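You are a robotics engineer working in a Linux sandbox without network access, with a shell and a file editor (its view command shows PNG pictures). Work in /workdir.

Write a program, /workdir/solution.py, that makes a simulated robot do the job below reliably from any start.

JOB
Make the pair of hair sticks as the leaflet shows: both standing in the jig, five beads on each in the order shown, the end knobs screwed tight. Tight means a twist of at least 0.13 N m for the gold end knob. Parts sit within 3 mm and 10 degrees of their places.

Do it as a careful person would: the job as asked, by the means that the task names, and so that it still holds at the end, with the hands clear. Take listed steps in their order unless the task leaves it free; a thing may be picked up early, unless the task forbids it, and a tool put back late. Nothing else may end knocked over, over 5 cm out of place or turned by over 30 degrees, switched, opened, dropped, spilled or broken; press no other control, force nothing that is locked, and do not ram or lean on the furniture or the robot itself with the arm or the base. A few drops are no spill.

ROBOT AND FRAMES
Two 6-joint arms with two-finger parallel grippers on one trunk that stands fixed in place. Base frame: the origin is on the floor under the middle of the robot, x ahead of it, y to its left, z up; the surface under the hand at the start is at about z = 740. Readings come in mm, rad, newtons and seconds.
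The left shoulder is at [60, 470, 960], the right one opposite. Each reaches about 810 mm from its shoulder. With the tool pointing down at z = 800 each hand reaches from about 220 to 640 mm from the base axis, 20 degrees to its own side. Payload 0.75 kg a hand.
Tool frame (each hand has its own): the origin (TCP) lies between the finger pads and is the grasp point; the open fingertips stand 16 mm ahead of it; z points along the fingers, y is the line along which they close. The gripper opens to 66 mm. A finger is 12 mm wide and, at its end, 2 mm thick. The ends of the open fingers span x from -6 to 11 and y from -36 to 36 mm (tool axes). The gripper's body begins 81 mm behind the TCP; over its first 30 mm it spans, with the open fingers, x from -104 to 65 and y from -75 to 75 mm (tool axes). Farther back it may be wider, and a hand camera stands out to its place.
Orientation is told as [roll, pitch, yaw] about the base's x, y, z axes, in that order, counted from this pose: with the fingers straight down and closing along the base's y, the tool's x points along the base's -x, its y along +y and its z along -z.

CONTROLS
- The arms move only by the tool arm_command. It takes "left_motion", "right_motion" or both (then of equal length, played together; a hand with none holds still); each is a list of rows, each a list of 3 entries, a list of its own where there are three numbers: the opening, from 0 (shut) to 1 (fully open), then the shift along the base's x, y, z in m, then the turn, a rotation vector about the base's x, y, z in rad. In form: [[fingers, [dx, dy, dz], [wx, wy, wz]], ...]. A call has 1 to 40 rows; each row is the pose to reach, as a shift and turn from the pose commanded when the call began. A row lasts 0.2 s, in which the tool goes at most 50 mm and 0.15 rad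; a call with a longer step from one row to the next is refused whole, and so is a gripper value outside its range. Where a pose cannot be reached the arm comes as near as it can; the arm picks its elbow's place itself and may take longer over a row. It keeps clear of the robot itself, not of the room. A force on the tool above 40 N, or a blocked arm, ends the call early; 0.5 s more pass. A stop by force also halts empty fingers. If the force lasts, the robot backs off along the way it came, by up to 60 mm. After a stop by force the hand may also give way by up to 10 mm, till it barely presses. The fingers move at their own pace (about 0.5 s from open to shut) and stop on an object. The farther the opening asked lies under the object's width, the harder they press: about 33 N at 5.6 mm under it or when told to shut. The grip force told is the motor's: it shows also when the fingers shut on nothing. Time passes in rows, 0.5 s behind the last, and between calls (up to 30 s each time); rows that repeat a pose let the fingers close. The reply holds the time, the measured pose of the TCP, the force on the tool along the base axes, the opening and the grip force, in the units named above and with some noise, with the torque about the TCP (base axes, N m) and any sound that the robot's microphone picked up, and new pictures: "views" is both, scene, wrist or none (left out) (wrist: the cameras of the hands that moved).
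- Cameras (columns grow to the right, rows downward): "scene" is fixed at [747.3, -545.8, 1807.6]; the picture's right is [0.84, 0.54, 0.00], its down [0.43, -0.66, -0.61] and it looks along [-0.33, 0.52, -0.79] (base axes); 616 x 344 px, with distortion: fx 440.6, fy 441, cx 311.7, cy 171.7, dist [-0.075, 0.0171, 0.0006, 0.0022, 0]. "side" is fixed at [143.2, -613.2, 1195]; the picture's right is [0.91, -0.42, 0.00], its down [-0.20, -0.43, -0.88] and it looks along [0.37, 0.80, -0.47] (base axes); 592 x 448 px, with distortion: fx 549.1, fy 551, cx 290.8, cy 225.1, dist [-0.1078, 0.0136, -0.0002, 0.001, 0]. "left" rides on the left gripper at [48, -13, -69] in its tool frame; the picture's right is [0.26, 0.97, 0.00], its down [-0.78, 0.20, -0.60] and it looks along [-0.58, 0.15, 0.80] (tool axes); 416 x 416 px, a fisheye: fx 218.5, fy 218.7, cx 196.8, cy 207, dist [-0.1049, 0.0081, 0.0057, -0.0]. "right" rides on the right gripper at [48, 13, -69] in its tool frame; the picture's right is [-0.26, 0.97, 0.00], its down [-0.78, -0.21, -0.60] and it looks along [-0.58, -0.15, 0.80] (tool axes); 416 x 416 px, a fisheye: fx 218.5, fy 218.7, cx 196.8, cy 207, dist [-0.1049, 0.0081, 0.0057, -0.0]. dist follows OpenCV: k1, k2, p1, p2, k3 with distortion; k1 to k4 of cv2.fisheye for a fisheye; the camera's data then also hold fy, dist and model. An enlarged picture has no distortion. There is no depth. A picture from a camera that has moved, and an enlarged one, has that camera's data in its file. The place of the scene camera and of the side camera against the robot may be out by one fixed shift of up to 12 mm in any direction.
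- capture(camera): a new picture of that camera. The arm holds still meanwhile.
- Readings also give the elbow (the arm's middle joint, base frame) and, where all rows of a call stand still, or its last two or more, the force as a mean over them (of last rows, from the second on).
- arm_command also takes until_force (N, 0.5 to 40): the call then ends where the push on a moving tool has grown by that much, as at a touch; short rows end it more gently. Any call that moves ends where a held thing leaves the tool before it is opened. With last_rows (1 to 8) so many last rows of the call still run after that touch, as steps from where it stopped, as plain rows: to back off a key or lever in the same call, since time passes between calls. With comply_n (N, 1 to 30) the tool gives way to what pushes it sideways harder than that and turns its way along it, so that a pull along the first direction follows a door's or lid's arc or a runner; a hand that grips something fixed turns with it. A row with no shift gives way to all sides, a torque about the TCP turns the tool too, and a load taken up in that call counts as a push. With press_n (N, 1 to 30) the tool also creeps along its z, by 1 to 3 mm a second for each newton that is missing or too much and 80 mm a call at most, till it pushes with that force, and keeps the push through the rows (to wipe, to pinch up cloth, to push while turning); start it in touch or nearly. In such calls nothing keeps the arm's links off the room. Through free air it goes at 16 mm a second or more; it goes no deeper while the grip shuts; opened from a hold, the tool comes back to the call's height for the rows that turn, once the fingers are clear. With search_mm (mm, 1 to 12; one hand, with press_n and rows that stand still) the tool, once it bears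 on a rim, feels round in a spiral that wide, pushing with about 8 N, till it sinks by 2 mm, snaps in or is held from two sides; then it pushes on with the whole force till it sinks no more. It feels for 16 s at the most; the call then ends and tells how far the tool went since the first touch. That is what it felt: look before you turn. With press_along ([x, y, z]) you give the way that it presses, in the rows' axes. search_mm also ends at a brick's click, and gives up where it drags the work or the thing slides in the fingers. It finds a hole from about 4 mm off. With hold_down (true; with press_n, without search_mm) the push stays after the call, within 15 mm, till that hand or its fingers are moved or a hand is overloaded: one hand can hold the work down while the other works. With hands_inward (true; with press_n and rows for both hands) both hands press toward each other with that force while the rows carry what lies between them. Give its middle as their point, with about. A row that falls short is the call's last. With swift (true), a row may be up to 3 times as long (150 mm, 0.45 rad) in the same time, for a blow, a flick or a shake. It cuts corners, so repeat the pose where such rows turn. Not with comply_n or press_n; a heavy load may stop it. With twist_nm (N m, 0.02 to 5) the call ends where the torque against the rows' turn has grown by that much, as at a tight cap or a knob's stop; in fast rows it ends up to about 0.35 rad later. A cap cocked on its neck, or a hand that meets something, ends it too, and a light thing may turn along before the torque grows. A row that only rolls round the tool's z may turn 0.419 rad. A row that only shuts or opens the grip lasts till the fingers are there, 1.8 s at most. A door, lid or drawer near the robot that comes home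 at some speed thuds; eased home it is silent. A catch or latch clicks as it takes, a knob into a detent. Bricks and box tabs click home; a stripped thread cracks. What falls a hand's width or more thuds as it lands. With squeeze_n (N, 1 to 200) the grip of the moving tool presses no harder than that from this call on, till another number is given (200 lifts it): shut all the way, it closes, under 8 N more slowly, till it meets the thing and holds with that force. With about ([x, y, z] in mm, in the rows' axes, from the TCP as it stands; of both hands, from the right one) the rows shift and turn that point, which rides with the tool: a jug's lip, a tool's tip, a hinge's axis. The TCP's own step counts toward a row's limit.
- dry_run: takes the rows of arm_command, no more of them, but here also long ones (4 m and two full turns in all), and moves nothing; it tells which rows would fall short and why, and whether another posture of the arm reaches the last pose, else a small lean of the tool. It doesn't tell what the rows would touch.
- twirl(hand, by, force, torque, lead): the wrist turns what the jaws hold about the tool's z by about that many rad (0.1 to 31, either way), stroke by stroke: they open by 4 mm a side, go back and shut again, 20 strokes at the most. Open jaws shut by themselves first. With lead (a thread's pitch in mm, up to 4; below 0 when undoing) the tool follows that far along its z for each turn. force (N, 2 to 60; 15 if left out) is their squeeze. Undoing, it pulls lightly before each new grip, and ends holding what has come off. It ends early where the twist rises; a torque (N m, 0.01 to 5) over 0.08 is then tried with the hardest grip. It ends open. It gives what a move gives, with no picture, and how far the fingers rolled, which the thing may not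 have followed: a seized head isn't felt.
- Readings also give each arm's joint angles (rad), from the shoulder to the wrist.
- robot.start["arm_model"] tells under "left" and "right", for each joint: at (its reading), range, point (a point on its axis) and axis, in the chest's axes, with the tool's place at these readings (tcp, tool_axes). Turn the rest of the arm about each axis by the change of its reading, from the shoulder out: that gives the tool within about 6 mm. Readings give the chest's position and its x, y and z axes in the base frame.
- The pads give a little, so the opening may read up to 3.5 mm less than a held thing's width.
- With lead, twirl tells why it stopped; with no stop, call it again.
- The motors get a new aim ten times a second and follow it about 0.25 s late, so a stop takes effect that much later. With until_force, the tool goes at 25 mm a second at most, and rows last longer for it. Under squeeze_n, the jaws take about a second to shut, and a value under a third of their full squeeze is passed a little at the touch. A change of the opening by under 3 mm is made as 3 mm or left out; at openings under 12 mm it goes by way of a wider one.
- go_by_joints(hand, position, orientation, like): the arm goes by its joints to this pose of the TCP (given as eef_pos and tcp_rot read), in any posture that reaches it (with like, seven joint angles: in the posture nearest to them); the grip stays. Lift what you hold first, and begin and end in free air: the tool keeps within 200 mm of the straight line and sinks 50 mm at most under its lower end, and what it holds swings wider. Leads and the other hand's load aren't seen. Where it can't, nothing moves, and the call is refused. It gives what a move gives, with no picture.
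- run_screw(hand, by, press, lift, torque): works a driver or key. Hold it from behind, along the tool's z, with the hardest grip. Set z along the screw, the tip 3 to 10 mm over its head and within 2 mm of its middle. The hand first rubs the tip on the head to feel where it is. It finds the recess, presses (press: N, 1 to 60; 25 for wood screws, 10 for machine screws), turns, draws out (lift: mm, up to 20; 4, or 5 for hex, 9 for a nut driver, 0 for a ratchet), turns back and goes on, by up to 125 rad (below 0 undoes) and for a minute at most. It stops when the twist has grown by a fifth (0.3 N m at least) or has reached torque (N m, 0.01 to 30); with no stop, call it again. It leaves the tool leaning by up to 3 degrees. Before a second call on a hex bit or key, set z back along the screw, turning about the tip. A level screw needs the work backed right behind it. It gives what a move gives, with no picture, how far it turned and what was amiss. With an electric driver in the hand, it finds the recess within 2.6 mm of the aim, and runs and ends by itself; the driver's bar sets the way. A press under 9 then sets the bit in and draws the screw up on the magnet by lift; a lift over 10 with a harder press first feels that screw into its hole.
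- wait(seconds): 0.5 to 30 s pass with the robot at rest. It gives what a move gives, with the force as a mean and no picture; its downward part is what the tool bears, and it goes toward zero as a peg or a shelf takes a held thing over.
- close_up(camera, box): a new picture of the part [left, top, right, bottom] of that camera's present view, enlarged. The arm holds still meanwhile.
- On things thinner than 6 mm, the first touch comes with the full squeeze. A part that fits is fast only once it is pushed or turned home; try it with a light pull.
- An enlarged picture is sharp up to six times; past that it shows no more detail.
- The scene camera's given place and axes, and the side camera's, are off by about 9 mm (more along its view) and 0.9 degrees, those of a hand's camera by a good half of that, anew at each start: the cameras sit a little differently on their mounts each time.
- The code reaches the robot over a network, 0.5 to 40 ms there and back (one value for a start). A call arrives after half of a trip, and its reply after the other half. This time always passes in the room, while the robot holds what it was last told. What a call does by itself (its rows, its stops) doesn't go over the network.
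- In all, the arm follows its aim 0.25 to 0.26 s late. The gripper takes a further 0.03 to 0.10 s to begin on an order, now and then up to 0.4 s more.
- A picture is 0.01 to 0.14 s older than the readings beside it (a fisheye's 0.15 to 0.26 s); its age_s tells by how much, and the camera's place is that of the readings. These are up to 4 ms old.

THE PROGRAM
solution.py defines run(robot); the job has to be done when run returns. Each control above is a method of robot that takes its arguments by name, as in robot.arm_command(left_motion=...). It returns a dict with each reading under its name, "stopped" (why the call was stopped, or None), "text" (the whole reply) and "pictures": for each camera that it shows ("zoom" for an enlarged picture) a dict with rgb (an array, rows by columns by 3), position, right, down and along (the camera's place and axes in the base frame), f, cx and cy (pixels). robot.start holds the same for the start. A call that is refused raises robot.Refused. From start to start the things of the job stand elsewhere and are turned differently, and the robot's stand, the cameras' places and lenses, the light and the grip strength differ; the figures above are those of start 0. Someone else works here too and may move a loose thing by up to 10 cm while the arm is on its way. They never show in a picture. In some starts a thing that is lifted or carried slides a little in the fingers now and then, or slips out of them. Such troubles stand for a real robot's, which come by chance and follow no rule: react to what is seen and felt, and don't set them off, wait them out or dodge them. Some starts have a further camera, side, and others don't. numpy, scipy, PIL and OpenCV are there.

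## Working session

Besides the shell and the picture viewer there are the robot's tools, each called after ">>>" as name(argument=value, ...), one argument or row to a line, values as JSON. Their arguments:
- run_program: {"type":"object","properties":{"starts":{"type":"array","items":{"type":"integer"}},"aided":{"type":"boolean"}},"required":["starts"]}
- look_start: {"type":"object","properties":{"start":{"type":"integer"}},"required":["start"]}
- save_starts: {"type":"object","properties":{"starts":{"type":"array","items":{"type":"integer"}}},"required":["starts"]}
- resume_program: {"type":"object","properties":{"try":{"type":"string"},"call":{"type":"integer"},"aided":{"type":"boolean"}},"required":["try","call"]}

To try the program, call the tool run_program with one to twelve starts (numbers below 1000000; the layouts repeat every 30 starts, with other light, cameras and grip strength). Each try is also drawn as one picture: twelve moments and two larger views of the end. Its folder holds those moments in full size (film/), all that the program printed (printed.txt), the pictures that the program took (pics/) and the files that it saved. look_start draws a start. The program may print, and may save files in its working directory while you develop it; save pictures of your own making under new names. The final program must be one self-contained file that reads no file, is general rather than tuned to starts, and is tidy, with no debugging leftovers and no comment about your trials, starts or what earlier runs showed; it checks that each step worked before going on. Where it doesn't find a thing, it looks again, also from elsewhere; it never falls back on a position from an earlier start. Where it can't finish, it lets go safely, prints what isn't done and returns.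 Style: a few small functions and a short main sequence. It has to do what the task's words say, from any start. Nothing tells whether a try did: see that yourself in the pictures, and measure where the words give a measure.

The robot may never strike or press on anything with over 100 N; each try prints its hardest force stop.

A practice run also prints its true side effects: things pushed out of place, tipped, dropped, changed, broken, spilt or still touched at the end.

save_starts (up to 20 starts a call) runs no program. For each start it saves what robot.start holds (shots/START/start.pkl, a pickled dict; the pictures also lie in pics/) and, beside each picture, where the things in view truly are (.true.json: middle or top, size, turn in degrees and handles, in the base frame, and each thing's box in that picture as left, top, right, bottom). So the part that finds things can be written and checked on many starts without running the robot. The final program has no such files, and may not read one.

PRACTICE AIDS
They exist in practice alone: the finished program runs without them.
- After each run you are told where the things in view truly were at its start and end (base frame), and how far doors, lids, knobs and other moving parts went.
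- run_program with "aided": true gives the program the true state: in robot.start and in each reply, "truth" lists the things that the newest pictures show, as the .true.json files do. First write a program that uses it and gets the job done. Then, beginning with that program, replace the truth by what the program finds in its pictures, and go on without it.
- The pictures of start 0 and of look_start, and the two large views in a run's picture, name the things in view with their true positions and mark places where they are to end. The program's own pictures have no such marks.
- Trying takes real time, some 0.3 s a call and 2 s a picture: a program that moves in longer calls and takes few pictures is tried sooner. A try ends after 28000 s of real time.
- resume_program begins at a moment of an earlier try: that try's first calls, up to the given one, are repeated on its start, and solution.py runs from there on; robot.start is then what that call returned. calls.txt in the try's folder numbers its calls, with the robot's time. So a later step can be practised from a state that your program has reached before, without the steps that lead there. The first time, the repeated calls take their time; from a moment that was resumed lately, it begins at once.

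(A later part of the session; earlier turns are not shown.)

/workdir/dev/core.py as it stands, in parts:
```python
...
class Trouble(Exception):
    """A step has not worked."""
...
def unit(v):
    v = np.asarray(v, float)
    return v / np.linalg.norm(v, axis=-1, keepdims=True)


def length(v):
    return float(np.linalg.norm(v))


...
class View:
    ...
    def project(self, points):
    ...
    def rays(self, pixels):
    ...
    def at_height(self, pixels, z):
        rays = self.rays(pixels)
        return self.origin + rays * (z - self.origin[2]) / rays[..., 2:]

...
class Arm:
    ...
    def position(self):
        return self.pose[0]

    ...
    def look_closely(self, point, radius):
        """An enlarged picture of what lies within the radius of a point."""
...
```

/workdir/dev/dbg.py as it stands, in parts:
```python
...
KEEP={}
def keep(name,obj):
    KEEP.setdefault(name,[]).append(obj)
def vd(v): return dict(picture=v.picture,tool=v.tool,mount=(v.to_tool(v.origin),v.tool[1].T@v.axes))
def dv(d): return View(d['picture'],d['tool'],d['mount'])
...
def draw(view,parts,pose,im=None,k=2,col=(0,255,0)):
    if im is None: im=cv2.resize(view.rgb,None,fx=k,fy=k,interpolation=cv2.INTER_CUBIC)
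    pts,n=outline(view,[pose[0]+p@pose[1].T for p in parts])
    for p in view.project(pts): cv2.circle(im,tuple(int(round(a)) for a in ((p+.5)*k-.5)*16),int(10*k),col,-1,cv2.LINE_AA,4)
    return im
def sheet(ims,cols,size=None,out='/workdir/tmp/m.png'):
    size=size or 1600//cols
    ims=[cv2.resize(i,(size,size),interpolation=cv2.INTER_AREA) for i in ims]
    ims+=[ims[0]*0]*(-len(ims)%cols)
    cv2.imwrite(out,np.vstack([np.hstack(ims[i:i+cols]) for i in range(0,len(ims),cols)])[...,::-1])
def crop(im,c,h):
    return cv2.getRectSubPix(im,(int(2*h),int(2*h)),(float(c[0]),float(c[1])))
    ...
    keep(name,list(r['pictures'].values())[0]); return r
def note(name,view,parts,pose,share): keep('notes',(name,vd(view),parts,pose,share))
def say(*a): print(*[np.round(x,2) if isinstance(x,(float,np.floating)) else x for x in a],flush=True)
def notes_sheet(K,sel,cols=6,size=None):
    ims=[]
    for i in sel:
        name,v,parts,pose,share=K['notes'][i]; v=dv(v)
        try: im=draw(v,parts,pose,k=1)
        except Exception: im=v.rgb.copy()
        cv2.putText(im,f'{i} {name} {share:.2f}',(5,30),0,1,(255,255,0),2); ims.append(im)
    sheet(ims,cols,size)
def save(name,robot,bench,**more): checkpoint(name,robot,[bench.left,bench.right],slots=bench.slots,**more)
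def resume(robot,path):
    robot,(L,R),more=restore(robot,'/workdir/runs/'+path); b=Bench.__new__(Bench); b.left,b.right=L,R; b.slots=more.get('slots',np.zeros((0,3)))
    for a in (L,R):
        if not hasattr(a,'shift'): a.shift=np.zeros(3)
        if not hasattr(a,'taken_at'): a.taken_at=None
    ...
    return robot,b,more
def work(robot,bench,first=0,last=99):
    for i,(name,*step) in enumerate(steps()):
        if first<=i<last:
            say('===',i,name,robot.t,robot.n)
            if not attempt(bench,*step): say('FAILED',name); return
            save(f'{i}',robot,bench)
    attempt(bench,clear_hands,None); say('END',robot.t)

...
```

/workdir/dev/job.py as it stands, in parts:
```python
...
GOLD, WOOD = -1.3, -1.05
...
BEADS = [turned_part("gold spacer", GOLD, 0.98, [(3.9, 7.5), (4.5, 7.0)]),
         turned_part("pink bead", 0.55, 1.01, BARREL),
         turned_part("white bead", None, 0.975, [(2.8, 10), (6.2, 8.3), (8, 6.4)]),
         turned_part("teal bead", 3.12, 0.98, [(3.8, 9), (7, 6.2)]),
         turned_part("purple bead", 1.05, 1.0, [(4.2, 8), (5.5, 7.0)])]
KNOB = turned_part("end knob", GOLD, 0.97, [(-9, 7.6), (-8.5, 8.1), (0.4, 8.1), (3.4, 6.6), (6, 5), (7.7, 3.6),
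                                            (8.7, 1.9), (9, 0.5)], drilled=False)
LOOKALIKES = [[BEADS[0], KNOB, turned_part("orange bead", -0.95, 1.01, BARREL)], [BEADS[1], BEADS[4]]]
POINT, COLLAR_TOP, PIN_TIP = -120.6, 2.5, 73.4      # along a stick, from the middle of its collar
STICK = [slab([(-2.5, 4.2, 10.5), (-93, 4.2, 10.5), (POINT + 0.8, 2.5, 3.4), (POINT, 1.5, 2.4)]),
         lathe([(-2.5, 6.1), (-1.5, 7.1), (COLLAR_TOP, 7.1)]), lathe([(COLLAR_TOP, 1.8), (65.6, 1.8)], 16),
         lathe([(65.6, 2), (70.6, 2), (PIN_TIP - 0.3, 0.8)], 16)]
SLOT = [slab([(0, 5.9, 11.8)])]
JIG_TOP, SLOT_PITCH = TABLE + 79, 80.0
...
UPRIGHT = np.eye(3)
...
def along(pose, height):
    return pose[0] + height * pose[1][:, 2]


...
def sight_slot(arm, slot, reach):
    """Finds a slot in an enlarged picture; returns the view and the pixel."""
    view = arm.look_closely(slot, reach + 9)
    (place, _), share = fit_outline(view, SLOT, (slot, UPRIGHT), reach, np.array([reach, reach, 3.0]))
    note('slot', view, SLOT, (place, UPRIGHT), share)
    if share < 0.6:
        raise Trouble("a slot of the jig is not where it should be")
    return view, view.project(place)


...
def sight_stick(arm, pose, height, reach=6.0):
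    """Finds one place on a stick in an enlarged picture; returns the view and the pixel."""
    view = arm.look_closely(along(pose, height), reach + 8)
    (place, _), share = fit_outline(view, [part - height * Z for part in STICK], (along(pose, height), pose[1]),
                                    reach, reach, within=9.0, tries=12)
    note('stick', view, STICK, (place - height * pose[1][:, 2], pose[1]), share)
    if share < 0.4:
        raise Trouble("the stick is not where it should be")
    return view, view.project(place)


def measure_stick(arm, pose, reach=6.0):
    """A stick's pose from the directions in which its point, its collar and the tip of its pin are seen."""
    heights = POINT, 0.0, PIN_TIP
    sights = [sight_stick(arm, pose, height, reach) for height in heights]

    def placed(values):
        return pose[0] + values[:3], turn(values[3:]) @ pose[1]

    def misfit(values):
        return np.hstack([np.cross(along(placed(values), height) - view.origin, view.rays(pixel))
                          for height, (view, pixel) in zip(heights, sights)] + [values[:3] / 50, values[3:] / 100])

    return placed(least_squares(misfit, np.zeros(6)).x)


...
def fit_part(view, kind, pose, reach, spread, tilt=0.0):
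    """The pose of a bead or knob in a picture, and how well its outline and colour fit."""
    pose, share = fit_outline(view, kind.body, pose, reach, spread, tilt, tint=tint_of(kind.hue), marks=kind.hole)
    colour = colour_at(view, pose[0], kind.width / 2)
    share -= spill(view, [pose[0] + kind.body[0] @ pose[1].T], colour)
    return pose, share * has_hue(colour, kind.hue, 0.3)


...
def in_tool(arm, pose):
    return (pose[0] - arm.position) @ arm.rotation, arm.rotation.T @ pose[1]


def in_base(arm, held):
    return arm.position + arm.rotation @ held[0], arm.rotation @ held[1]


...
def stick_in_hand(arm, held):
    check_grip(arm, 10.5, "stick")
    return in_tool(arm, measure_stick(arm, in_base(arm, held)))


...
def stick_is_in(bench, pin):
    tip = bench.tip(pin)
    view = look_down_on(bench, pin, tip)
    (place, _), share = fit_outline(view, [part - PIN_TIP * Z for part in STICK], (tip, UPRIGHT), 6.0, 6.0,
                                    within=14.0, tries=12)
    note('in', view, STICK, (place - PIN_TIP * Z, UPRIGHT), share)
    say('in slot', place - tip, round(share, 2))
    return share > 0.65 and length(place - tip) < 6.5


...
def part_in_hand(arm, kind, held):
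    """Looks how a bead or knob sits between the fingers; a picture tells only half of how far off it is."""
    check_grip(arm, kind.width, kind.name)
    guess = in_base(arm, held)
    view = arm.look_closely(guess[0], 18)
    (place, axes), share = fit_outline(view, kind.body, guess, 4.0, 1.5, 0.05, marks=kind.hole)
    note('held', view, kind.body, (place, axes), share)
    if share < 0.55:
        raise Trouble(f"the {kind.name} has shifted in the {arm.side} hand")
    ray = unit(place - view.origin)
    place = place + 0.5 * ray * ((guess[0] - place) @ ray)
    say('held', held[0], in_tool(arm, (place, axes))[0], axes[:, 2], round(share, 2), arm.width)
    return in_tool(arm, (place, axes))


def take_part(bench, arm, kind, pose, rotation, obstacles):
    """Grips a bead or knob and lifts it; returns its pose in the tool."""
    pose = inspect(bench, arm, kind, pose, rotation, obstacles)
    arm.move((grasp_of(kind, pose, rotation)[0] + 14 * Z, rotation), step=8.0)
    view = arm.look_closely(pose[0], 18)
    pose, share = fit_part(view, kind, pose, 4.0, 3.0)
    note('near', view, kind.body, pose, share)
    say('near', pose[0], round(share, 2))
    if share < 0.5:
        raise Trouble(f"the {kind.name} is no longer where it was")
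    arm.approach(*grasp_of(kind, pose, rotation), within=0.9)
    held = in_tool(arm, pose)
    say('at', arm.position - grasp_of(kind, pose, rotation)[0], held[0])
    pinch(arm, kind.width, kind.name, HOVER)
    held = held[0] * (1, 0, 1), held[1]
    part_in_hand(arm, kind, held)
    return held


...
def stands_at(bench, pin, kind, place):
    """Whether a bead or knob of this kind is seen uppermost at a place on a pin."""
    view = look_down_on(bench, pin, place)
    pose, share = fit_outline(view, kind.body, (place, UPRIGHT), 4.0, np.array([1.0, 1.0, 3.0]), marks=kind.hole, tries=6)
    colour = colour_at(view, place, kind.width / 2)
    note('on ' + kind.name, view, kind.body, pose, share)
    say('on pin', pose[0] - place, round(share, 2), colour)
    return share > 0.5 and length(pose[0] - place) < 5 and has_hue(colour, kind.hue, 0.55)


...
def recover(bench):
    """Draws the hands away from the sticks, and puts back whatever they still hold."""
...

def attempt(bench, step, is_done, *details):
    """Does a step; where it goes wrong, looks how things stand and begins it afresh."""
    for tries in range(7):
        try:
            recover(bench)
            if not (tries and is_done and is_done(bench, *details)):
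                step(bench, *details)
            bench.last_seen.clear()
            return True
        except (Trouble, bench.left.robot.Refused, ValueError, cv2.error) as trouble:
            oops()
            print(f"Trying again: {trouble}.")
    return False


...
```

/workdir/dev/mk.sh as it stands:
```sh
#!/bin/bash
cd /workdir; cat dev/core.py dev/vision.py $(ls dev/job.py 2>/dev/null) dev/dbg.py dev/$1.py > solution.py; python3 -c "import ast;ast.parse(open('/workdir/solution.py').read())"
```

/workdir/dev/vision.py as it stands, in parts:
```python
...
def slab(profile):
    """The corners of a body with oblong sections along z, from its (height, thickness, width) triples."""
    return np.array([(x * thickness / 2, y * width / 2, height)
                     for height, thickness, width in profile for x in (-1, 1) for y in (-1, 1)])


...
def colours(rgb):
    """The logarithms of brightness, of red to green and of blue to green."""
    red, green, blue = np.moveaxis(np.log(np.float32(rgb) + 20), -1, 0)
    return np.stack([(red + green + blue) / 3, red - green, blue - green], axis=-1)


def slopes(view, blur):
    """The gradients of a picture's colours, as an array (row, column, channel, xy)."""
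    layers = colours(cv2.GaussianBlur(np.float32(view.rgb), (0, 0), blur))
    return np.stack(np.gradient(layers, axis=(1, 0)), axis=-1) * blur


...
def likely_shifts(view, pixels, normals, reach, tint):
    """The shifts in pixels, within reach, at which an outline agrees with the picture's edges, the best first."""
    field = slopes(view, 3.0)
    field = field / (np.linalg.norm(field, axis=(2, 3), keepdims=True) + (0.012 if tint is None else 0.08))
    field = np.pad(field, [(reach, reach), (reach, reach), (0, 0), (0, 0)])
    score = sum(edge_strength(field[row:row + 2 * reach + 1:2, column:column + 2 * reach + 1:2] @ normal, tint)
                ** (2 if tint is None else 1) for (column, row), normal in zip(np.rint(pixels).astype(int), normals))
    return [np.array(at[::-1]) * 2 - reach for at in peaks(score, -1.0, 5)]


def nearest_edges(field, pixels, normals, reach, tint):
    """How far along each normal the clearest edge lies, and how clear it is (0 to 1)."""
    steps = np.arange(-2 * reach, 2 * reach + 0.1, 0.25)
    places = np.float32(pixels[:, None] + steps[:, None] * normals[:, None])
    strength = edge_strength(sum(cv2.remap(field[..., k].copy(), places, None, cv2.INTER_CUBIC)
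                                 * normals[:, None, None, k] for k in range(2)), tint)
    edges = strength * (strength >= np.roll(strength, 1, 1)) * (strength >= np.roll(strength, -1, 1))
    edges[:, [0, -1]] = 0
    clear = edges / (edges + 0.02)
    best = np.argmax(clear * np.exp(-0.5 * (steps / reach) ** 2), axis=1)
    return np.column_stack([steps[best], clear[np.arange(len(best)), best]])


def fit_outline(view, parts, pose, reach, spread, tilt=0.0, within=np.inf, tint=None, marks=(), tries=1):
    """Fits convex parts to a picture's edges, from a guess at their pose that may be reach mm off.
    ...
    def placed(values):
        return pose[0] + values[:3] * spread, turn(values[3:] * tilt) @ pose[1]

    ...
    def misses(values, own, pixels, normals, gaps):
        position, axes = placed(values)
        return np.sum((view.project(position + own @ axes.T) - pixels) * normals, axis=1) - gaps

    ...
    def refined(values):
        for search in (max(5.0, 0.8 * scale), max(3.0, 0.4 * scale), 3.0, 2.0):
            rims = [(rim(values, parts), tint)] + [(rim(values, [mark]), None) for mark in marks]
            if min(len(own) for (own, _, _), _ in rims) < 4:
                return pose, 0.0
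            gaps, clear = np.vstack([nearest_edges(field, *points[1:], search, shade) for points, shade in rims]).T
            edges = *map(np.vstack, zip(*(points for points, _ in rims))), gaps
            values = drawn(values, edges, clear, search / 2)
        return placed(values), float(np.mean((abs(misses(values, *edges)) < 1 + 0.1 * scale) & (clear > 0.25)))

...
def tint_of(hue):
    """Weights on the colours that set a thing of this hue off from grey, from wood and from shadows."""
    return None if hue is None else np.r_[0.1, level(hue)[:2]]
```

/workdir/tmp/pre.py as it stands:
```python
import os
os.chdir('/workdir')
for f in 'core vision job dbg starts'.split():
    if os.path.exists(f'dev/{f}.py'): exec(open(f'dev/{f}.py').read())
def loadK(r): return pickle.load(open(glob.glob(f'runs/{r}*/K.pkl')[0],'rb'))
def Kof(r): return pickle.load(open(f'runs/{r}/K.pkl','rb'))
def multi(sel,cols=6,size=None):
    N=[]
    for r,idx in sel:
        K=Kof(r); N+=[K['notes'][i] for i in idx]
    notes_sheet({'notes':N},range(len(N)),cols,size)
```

View /workdir/tmp/m.png

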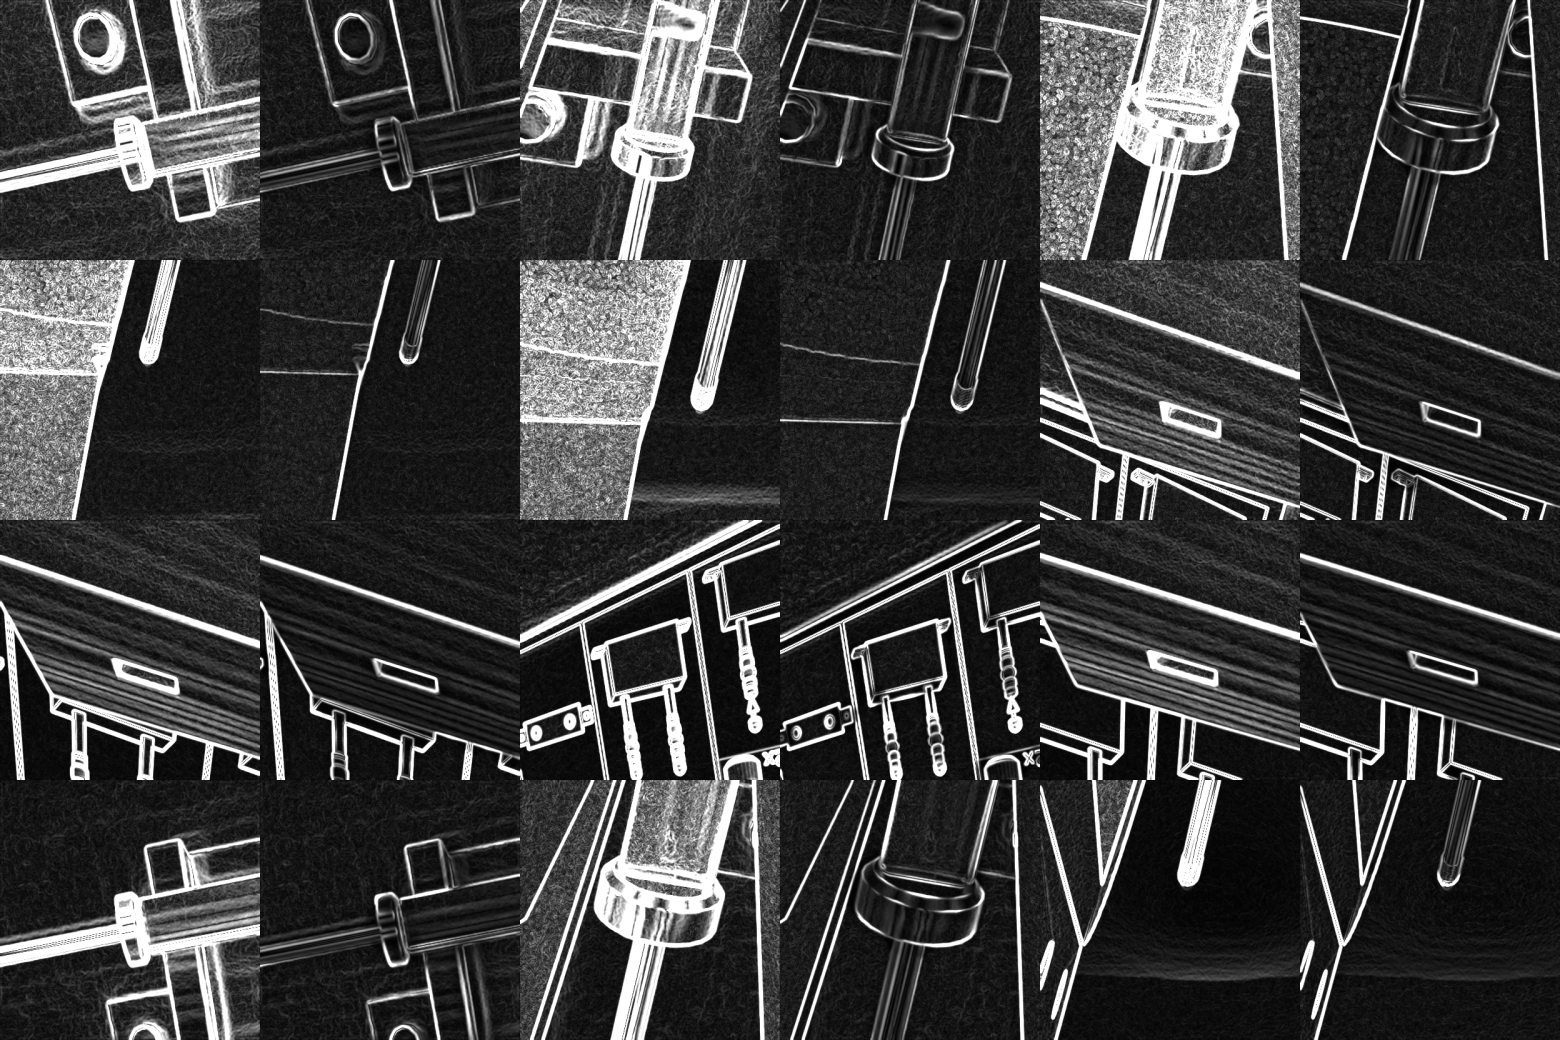

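```bash
cd /workdir; cp dev/vision.py dev/vision_v3.py; python3 - <<'EOF'
s=open('dev/vision.py').read()
s=s.replace('''    """The gradients of a picture's colours, as an array (row, column, channel, xy)."""
    layers = colours(cv2.GaussianBlur(np.float32(view.rgb), (0, 0), blur))
    return np.stack(np.gradient(layers, axis=(1, 0)), axis=-1) * blur
''','''    """The gradients of a picture's colours against its grain, as an array (row, column, channel, xy)."""
    layers = colours(cv2.GaussianBlur(np.float32(view.rgb), (0, 0), blur))
    grain = 0.005 + 0.5 * np.exp(-layers[..., :1, None])
    return np.stack(np.gradient(layers, axis=(1, 0)), axis=-1) * blur / grain
''')
s=s.replace("(0.012 if tint is None else 0.08)","(2.5 if tint is None else 8.0)")
s=s.replace("clear = edges / (edges + 0.02)","clear = edges ** 2 / (edges ** 2 + 4)")
s=s.replace("return placed(values), float(np.mean((abs(misses(values, *edges)) < 1 + 0.1 * scale) & (clear > 0.25)))",
"return placed(values), float(np.mean(clear / (1 + (misses(values, *edges) / (1.3 + 0.1 * scale)) ** 4)))")
open('dev/vision.py','w').write(s)
EOF
cat > tmp/t11.py <<'EOF'
exec(open('/workdir/tmp/pre.py').read())
import sys
N=[]; rng=np.random.default_rng(0)
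for r in sys.argv[1:]:
    K=Kof(r); k=0
    for i,(name,d,parts,pose,share) in enumerate(K['notes']):
        if name!='stick': continue
        v=dv(d); hs=[POINT,0,PIN_TIP]
        h=min(hs,key=lambda h:length(v.project(along(pose,h))-208)) if v.focal[0]>400 else POINT
        g=along(pose,h)
        if v.focal[0]>400: g=v.origin+v.rays(np.array([208.,208]))*length(g-v.origin)
        reach=12. if length(g-v.origin)>200 else 8.
        (p,_),sh=fit_outline(v,[x-h*Z for x in STICK],(g,pose[1]),reach,reach,within=9.,tries=12)
        N.append((f'{i}',d,STICK,(p-h*pose[1][:,2],pose[1]),sh))
print([round(n[4],2) for n in N])
notes_sheet({'notes':N},range(min(len(N),48)),8,200)
EOF
python3 tmp/t11.py 041_start43
```

```text
[0.97, 0.8, 0.95, 0.93, 0.58, 0.63, 0.95, 0.46, 0.73, 0.97, 0.52, 0.0, 0.95, 0.54, 0.0, 0.97, 0.95, 0.93, 0.99, 0.93, 0.94, 0.99, 0.91, 0.95, 0.98, 0.86, 0.89, 0.99, 0.7, 0.91, 0.13, 0.23, 0.87, 0.0, 0.38, 0.56, 0.0, 0.0, 0.95, 0.61, 0.58, 0.83, 0.36, 0.85, 0.83, 0.34, 0.83, 0.55, 0.35, 0.87]
```

View /workdir/tmp/m.png

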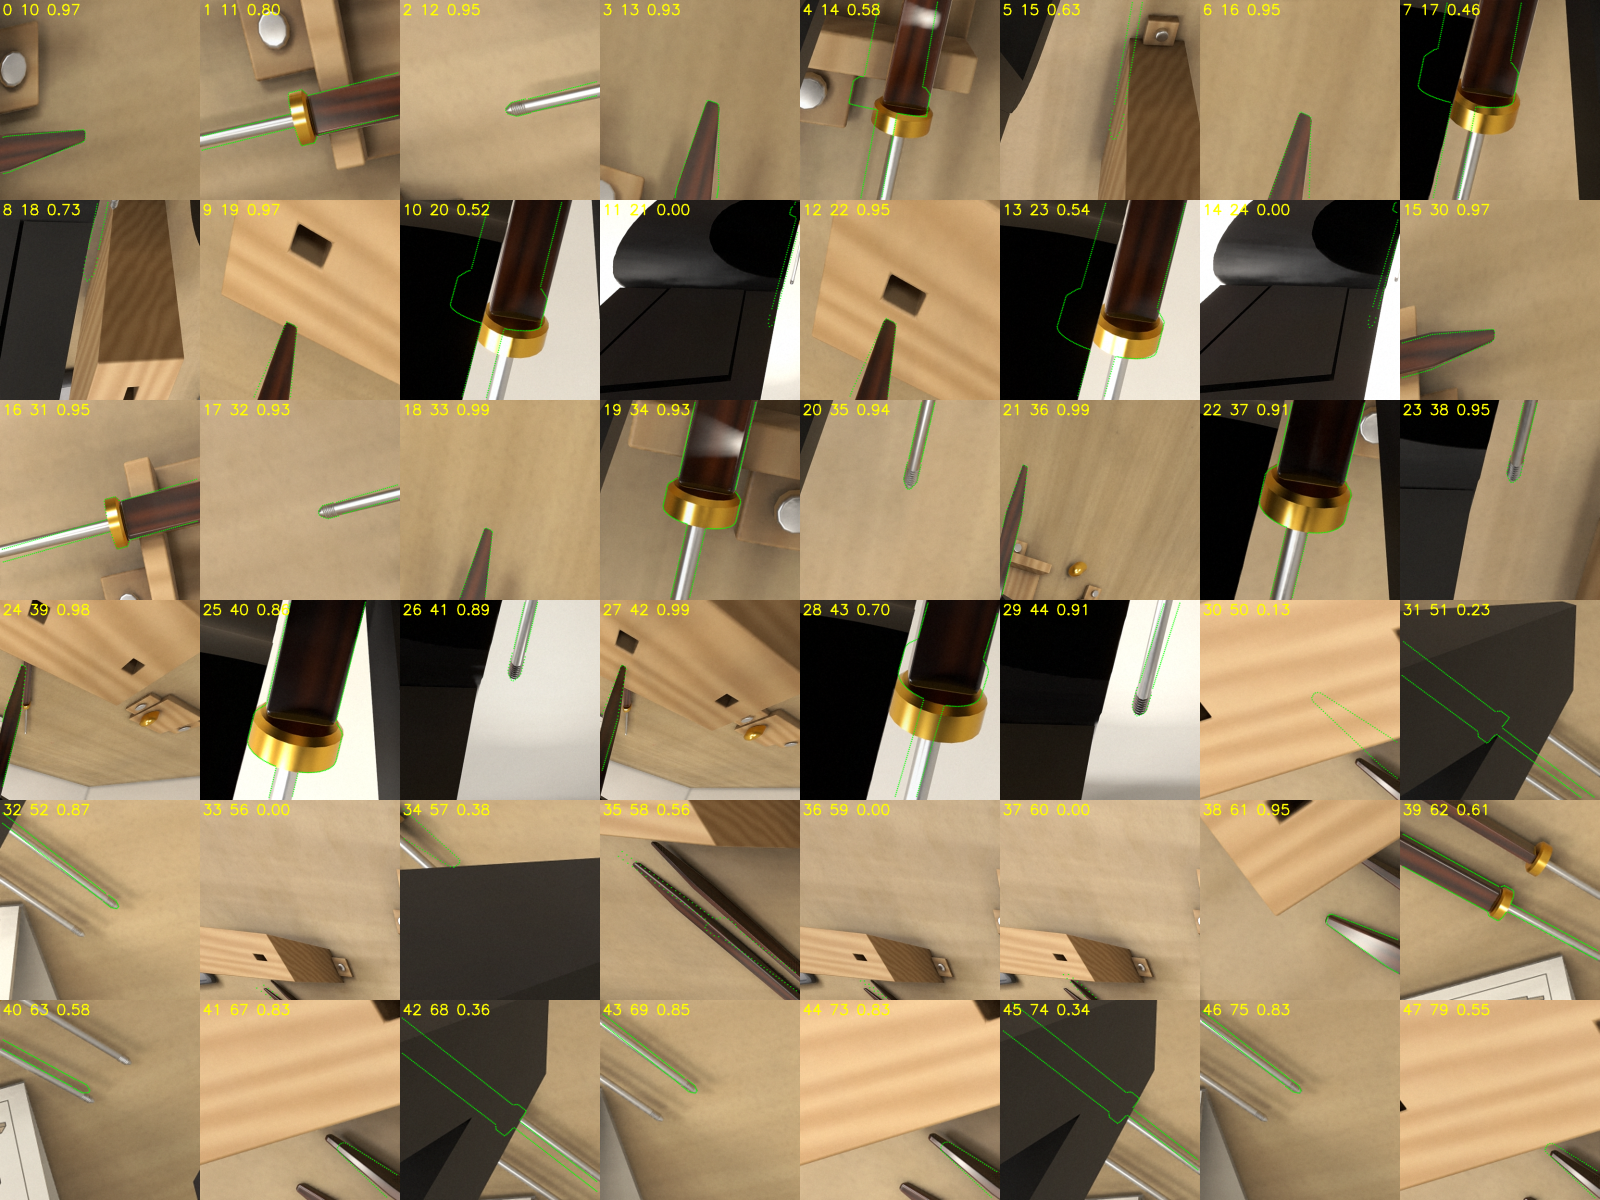

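```bash
cd /workdir; cat > tmp/t12.py <<'EOF'
exec(open('/workdir/tmp/pre.py').read())
import sys,collections
R=collections.defaultdict(list); rng=np.random.default_rng(0)
kinds={k.name:k for k in BEADS+[KNOB,LOOKALIKES[0][2]]}
def kind_of(parts):
    return next((k for k in kinds.values() if k.body[0].shape==parts[0].shape and np.allclose(k.body[0],parts[0])),None)
for r in sys.argv[1:]:
    K=Kof(r)
    for i,(name,d,parts,pose,share) in enumerate(K.get('notes',[])):
        v=dv(d); g=(pose[0]+rng.normal(size=3)*1.0,pose[1]); k=kind_of(parts); h=0
        if name=='slot': p,sh=fit_outline(v,SLOT,g,7.,np.array([7,7,3.]))
        elif name=='stick':
            h=min([POINT,0,PIN_TIP],key=lambda h:length(v.project(along(pose,h))-208)) if v.focal[0]>400 else POINT
            p,sh=fit_outline(v,[x-h*Z for x in STICK],(along(g,h),pose[1]),6.,6.,within=9.,tries=12); name+=str(h)
        elif k is None: continue
        elif name=='held': p,sh=fit_outline(v,k.body,g,4.,1.5,.05,marks=k.hole); name+=' '+k.name
        elif name=='under': p,sh=fit_outline(v,k.body,g,10.,np.array([.5,.5,6]),tint=tint_of(k.hue),tries=3)
        else: p,sh=fit_part(v,k,g,4.,3.); name=(name.split()[0] if name.split()[0] in('near','far','on') else 'id')+' '+k.name
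        R[name].append((f'{r[:3]}/{r[9:]}:{i}',share,sh,length(np.cross(p[0]-along(pose,h),unit(p[0]-v.origin)))))
for n in sorted(R):
    a=np.array([x[1:] for x in R[n]]); print(n,len(a),'old',np.percentile(a[:,0],[0,10,50]),'new',np.percentile(a[:,1],[0,10,50]),'move',np.percentile(a[:,2],[50,90,100]),[f'{x[0]} {x[1]:.2f}>{x[2]:.2f}' for x in R[n] if x[2]<0.62][:5])
EOF
python3 tmp/t12.py 022_start0 023_start0 029_start0 031_start0 032_start0 037_start0 041_start31 041_start38 2>&1 | cut -c1-260
```

```text
far end knob 3 old [0.73 0.74 0.79] new [0.83 0.83 0.84] move [0.03 0.05 0.06] []
far purple bead 20 old [0.53 0.54 0.67] new [0.68 0.69 0.75] move [0.03 0.44 0.48] []
far teal bead 3 old [0.64 0.65 0.67] new [0.69 0.7  0.71] move [0.07 0.09 0.09] []
far white bead 3 old [0.79 0.79 0.79] new [0.83 0.83 0.83] move [0.   0.01 0.01] []
held end knob 8 old [0.73 0.74 0.74] new [0.67 0.7  0.71] move [0.03 0.05 0.05] []
held purple bead 13 old [0.8  0.85 0.89] new [0.78 0.8  0.82] move [0.02 0.04 0.06] []
held teal bead 5 old [0.79 0.8  0.82] new [0.74 0.75 0.76] move [0.02 0.03 0.03] []
held white bead 5 old [0.81 0.83 0.91] new [0.71 0.73 0.8 ] move [0.02 0.06 0.09] []
id end knob 4 old [0.88 0.89 0.95] new [0.83 0.86 0.92] move [0.04 0.05 0.06] []
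id pink bead 6 old [ 0. -0. -0.] new [ 0. -0. -0.] move [0.58 1.43 1.54] ['029/0:62 -0.00>-0.00', '029/0:65 -0.00>-0.00', '029/0:67 -0.00>-0.00', '029/0:70 -0.00>-0.00', '029/0:73 -0.00>-0.00']
id purple bead 29 old [0.88 0.9  0.92] new [0.88 0.88 0.9 ] move [0.   0.02 0.02] []
id teal bead 6 old [0.7  0.71 0.77] new [0.72 0.74 0.78] move [0.02 0.02 0.03] []
id white bead 6 old [0.89 0.89 0.91] new [0.88 0.88 0.89] move [0.01 0.01 0.01] []
near end knob 2 old [0.81 0.81 0.82] new [0.76 0.77 0.78] move [0.03 0.04 0.04] []
near purple bead 12 old [0.77 0.91 0.95] new [0.82 0.84 0.88] move [0.01 0.01 0.07] []
near teal bead 3 old [0.51 0.57 0.8 ] new [0.51 0.57 0.77] move [0.03 0.04 0.04] ['029/0:39 0.51>0.51']
near white bead 3 old [0.62 0.63 0.66] new [0.52 0.53 0.55] move [0.   0.   0.01] ['029/0:4 0.62>0.52', '029/0:18 0.66>0.55']
on purple bead 2 old [0.64 0.64 0.67] new [0.6  0.61 0.63] move [0.02 0.03 0.03] ['032/0:10 0.64>0.60']
on teal bead 2 old [0.76 0.76 0.78] new [0.73 0.74 0.76] move [0.02 0.02 0.02] []
on white bead 2 old [0.58 0.59 0.61] new [0.51 0.52 0.53] move [0.01 0.01 0.01] ['029/0:10 0.58>0.51', '029/0:24 0.63>0.55']
slot 47 old [0.42 0.55 0.89] new [0.51 0.71 0.96] move [ 0.05  0.21 10.57] ['041/31:12 0.74>0.62', '041/31:15 0.58>0.54', '041/31:17 0.58>0.51', '041/38:20 0.42>0.54']
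stick-120.6 10 old [1. 1. 1.] new [0.96 0.97 0.98] move [0.04 0.06 0.06] []
stick0 12 old [0.74 0.88 0.99] new [0.74 0.88 0.96] move [0.01 0.02 0.03] []
stick73.4 52 old [0.51 0.66 0.99] new [0.63 0.86 0.93] move [0.01 6.66 7.93] []
under 4 old [0.56 0.58 0.69] new [0.48 0.51 0.64] move [0.11 0.26 0.29] ['037/0:13 0.64>0.58', '037/0:26 0.56>0.48']
```

```bash
cd /workdir; cat >> tmp/t12.py <<'EOF'
print([(x[0],round(x[1],2),round(x[2],2),round(x[3],1)) for n in R for x in R[n] if x[3]>1 and n[:2]!='id'])
notes_sheet({'notes':S[:24]},range(len(S[:24])),6,260)
EOF
sed -i 's|^R=collections|S=[];R=collections|; s|^        R\[name\].append|        if "id p" not in name and (sh<0.62 or length(np.cross(p[0]-along(pose,h),unit(p[0]-v.origin)))>1): S.append((f"{r[:3]}:{i}",d,parts,(p[0]-h*p[1][:,2],p[1]),sh))\n        R[name].append|' tmp/t12.py; python3 tmp/t12.py 022_start0 023_start0 029_start0 031_start0 032_start0 037_start0 041_start31 041_start38 2>&1 | tail -1
```

```text
[('041/31:12', 0.74, 0.62, 10.6), ('041/31:15', 0.58, 0.54, 7.1), ('041/31:17', 0.58, 0.51, 7.9), ('029/0:7', 0.72, 0.89, 1.2), ('031/0:7', 0.53, 0.95, 6.9), ('031/0:20', 0.51, 0.72, 2.7), ('031/0:28', 0.67, 0.69, 5.1), ('031/0:35', 0.66, 0.93, 6.9), ('031/0:36', 0.64, 0.67, 6.8), ('031/0:44', 0.6, 0.88, 7.9), ('031/0:45', 0.79, 0.94, 7.3), ('031/0:52', 0.55, 0.66, 7.2)]
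```

View /workdir/tmp/m.png

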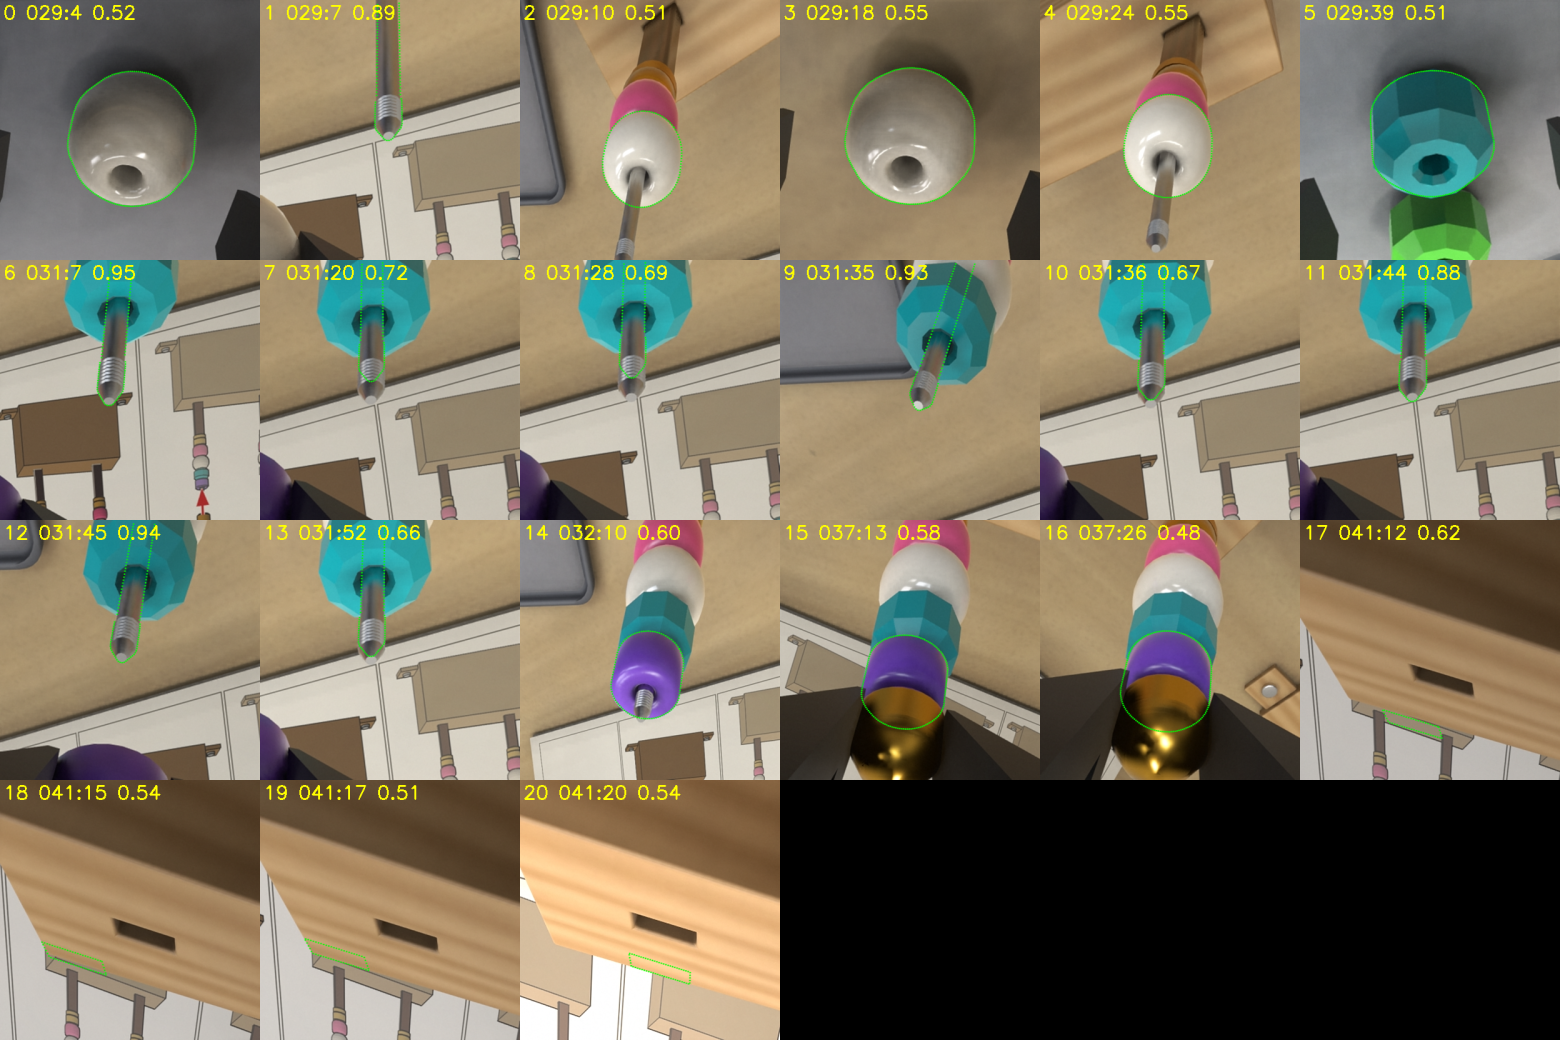

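```bash
cd /workdir; cat > tmp/t13.py <<'EOF'
exec(open('/workdir/tmp/pre.py').read())
V=[]
for r in '022_start0 023_start0 041_start31 041_start38 041_start43'.split():
    for i,(name,d,parts,pose,share) in enumerate(Kof(r)['notes']):
        if name=='slot':
            v=dv(d); V.append((r,i,v,v.at_height(np.array([208.,208]),pose[0][2]) if length(v.project(pose[0])-208)<120 else pose[0]))
DARK=np.array([-1.,0,0])
for t,w in ((5.9,11.8),(5.5,11.8),(5.2,11.8),(5.5,11.5),(5.9,11.5),(6.2,12.)):
    S=[slab([(0,t,w)])]
    a=np.array([fit_outline(v,S,(g,UPRIGHT),12.,np.array([12,12,3.]),tint=DARK,tries=4)[1] for r,i,v,g in V])
    print(t,w,np.percentile(a,[0,10,25,50]),a.mean())
EOF
python3 tmp/t13.py
```

```text
5.9 11.8 [0.36 0.66 0.88 0.93] 0.8885524936102287
5.5 11.8 [0.3  0.75 0.87 0.93] 0.8866868102197443
5.2 11.8 [0.29 0.66 0.7  0.82] 0.8211462247090437
5.5 11.5 [0.3  0.73 0.83 0.93] 0.8696813602324353
5.9 11.5 [0.35 0.81 0.85 0.9 ] 0.8671985155690105
6.2 12.0 [0.34 0.59 0.67 0.77] 0.7743719838327796
```

```bash
cd /workdir; cat >> tmp/t13.py <<'EOF'
S=[slab([(0,5.7,11.7)])]
N=[]
for r,i,v,g in V:
    p,sh=fit_outline(v,S,(g,UPRIGHT),12.,np.array([12,12,3.]),tint=DARK,tries=4); N.append((f'{r[-2:]}:{i}',vd(v),S,p,sh))
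N.sort(key=lambda n:n[4]); print(np.array([n[4] for n in N]))
ims=[]
for n in N[:12]:
    v=dv(n[1]); im=draw(v,n[2],n[3],k=3); im=crop(im,v.project(n[3][0])*3,260); cv2.putText(im,f'{n[0]} {n[4]:.2f}',(5,30),0,1,(255,255,0),2); ims.append(im)
sheet(ims,4,380)
EOF
sed -i 's/^for t,w in .*/for t,w in ():/' tmp/t13.py; python3 tmp/t13.py
```

```text
[0.29 0.43 0.49 0.56 0.6  0.63 0.71 0.81 0.9  0.9  0.91 0.92 0.92 0.92 0.92 0.92 0.92 0.92 0.93 0.93 0.93 0.93 0.93 0.93 0.93 0.94 0.94 0.94 0.94 0.94 0.94 0.94 0.94 0.94 0.94 0.95 0.95 0.95 0.95
 0.95 0.96 0.96 0.96 0.96 0.96 0.96 0.97 0.97 0.97 0.97 0.97 0.97 0.97 0.97 0.97 0.98 0.98 0.98 0.98 0.98 0.98 0.98 0.98 0.98 0.98 0.98 0.99 0.99 0.99 0.99 0.99]
```

View /workdir/tmp/m.png

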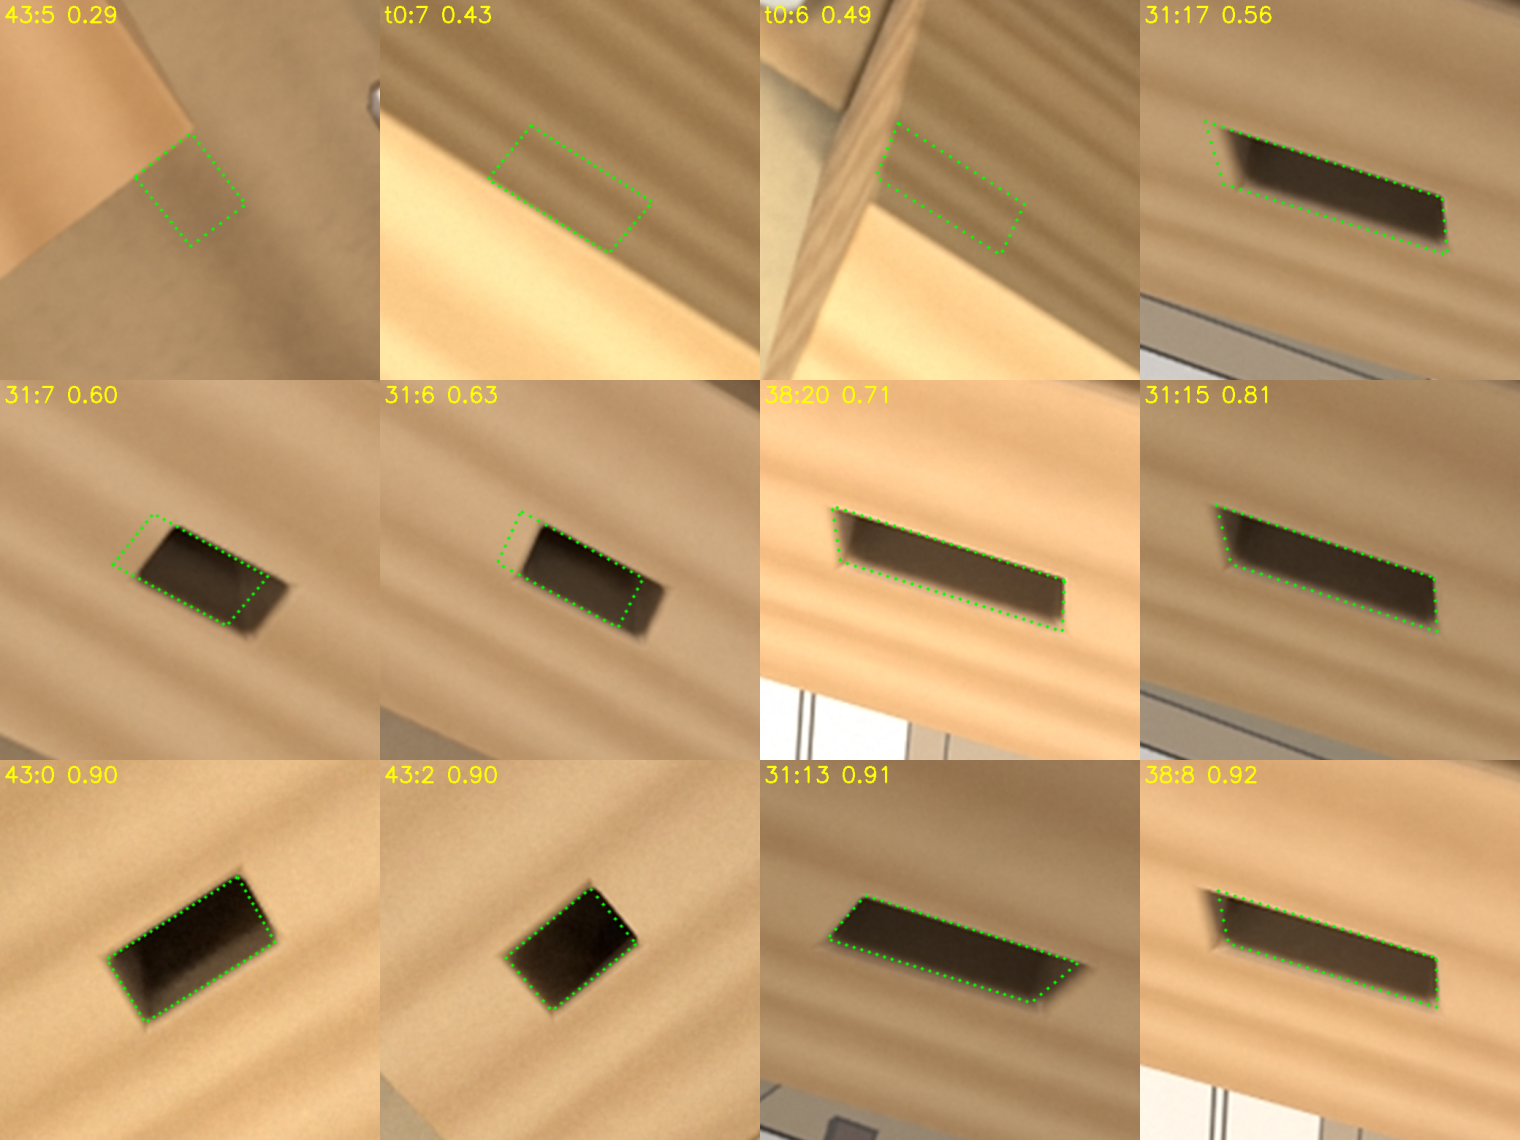

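```bash
cd /workdir; python3 - <<'EOF'
s=open('dev/job.py').read()
def rep(a,b,n=1):
    global s
    assert s.count(a)>=1,a
    s=s.replace(a,b)
rep("SLOT = [slab([(0, 5.9, 11.8)])]","SLOT, DARK = [slab([(0, 5.7, 11.7)])], np.array([-1.0, 0, 0])")
rep("fit_outline(view, SLOT, (slot, UPRIGHT), reach, np.array([reach, reach, 3.0]))",
    "fit_outline(view, SLOT, (slot, UPRIGHT), reach, np.array([reach, reach, 3.0]), tint=DARK, tries=4)")
rep('''    view = arm.look_closely(along(pose, height), reach + 8)
    (place, _), share = fit_outline(view, [part - height * Z for part in STICK], (along(pose, height), pose[1]),
                                    reach, reach, within=9.0, tries=12)
    note('stick', view, STICK, (place - height * pose[1][:, 2], pose[1]), share)
    if share < 0.4:
''','''    view, guess = arm.look_closely(along(pose, height), reach + 8), (along(pose, height), pose[1])
    if height == 0:
        guess, reach = fit_outline(view, STICK[1:2], guess, reach, reach, tint=tint_of(GOLD), tries=3)[0], 2.5
    (place, _), share = fit_outline(view, [part - height * Z for part in STICK], guess, reach, reach, within=9.0, tries=12)
    note('stick', view, STICK, (place - height * pose[1][:, 2], pose[1]), share)
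    if share < 0.55:
''')
rep('''    return placed(least_squares(misfit, np.zeros(6)).x)
''','''    fit = least_squares(misfit, np.zeros(6))
    say('stick', placed(fit.x)[0], placed(fit.x)[1][:, 2], length(fit.fun[:9]))
    if length(fit.fun[:9]) > 1.0:
        raise Trouble("the sights of the stick do not agree")
    return placed(fit.x)
''')
rep('''    return in_tool(arm, measure_stick(arm, in_base(arm, held)))
''','''    held = in_tool(arm, measure_stick(arm, in_base(arm, held)))
    say('in hand', held[0], held[1][:, 2])
    if abs(along(held, -28)[1]) > 3 or abs(held[1][1, 2]) > 0.05:
        raise Trouble("the stick does not lie straight between the fingers")
    return held
''')
rep('''    if share < 0.5:
        raise Trouble(f"the {kind.name} is no longer where it was")''','''    if share < 0.35:
        raise Trouble(f"the {kind.name} is no longer where it was")''')
rep("    if share < 0.55:\n        raise Trouble(f\"the {kind.name} has shifted","    if share < 0.5:\n        raise Trouble(f\"the {kind.name} has shifted")
rep("return share > 0.5 and length(pose[0] - place) < 5","return share > 0.35 and length(pose[0] - place) < 5")
rep("return share > 0.65 and length(place - tip) < 6.5","return share > 0.6 and length(place - tip) < 6.5")
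rep('''    """Does a step; where it goes wrong, looks how things stand and begins it afresh."""
    for tries in range(7):
        try:
            recover(bench)
            if not (tries and is_done and is_done(bench, *details)):
''','''    """Does a step; where it goes wrong, looks how things stand and begins it afresh."""
    for tries in range(7):
        try:
            maybe_done = tries and is_done and emptied_at_jig(bench)
            recover(bench)
            if not (maybe_done and is_done(bench, *details)):
''')
rep('''def attempt(bench''','''def emptied_at_jig(bench):
    arm = bench.left
    return (arm.taken_at is None or arm.width < 4) and any(
        length((arm.position - slot)[:2]) < 75 and arm.position[2] < JIG_TOP + 190 for slot in bench.slots)


def attempt(bench''')
open('dev/job.py','w').write(s)
d=open('dev/dbg.py').read()
d=d.replace("def say(*a): print(*[np.round(x,2) if isinstance(x,(float,np.floating)) else x for x in a],flush=True)",
"""SAY=[]
def say(*a):
    if not SAY: SAY.append(open('say.txt','w'))
    _print(*[np.round(x,2) if isinstance(x,(float,np.floating)) else x for x in a],file=SAY[0],flush=True)
import builtins
_print=builtins.print
def loud():
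    global print
    def print(*a,**k):
        say('!!',*a,ROB[0].n,len(KEEP.get('notes',[]))); _print(STEP[0],*a,flush=True)
ROB=[None]; STEP=[0]; LASTFIT=[None]
_fit=fit_outline
def fit_outline(view,*a,**k):
    LASTFIT[0]=(a,k); return _fit(view,*a,**k)""")
d=d.replace("def note(name,view,parts,pose,share): keep('notes',(name,vd(view),parts,pose,share))",
"def note(name,view,parts,pose,share): keep('notes',(name,vd(view),parts,pose,share)); keep('fits',LASTFIT[0])")
d=d.replace("def work(robot,bench,first=0,last=99):\n","def work(robot,bench,first=0,last=99):\n    ROB[0]=robot; loud()\n")
d=d.replace("say('===',i,name,robot.t,robot.n)","STEP[0]=i; say('===',i,name,robot.t,robot.n,len(KEEP.get('notes',[])))")
d=d.replace("say('FAILED',name); return","print('FAILED',name); return")
d=d.replace("say('END',robot.t)","print('END',robot.t)")
open('dev/dbg.py','w').write(d)
EOF
sed -i 's/^def Kof/def say(*a): print(*a)\ndef Kof/' tmp/pre.py
cat > tmp/t14.py <<'EOF'
exec(open('/workdir/tmp/pre.py').read())
N=[]
for r,idx in (('041_start43',[11,14,17,20,23,31,34,37,40,43,62]),('023_start0',[3,6,9,12,15,22,25])):
    K=Kof(r)
    for i in idx:
        name,d,parts,pose,share=K['notes'][i]; v=dv(d)
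        g=v.origin+v.rays(np.array([208.,208]))*length(pose[0]-v.origin); reach=12. if length(g-v.origin)>200 else 8.
        g,s0=fit_outline(v,STICK[1:2],(g,pose[1]),reach,reach,tint=tint_of(GOLD),tries=3)
        p,sh=fit_outline(v,STICK,g,2.5,2.5,within=9.,tries=12); N.append((f'{s0:.2f}',d,STICK,p,sh))
notes_sheet({'notes':N},range(len(N)),6,260)
EOF
python3 tmp/t14.py; dev/mk.sh w
```

```text
(no output)
```

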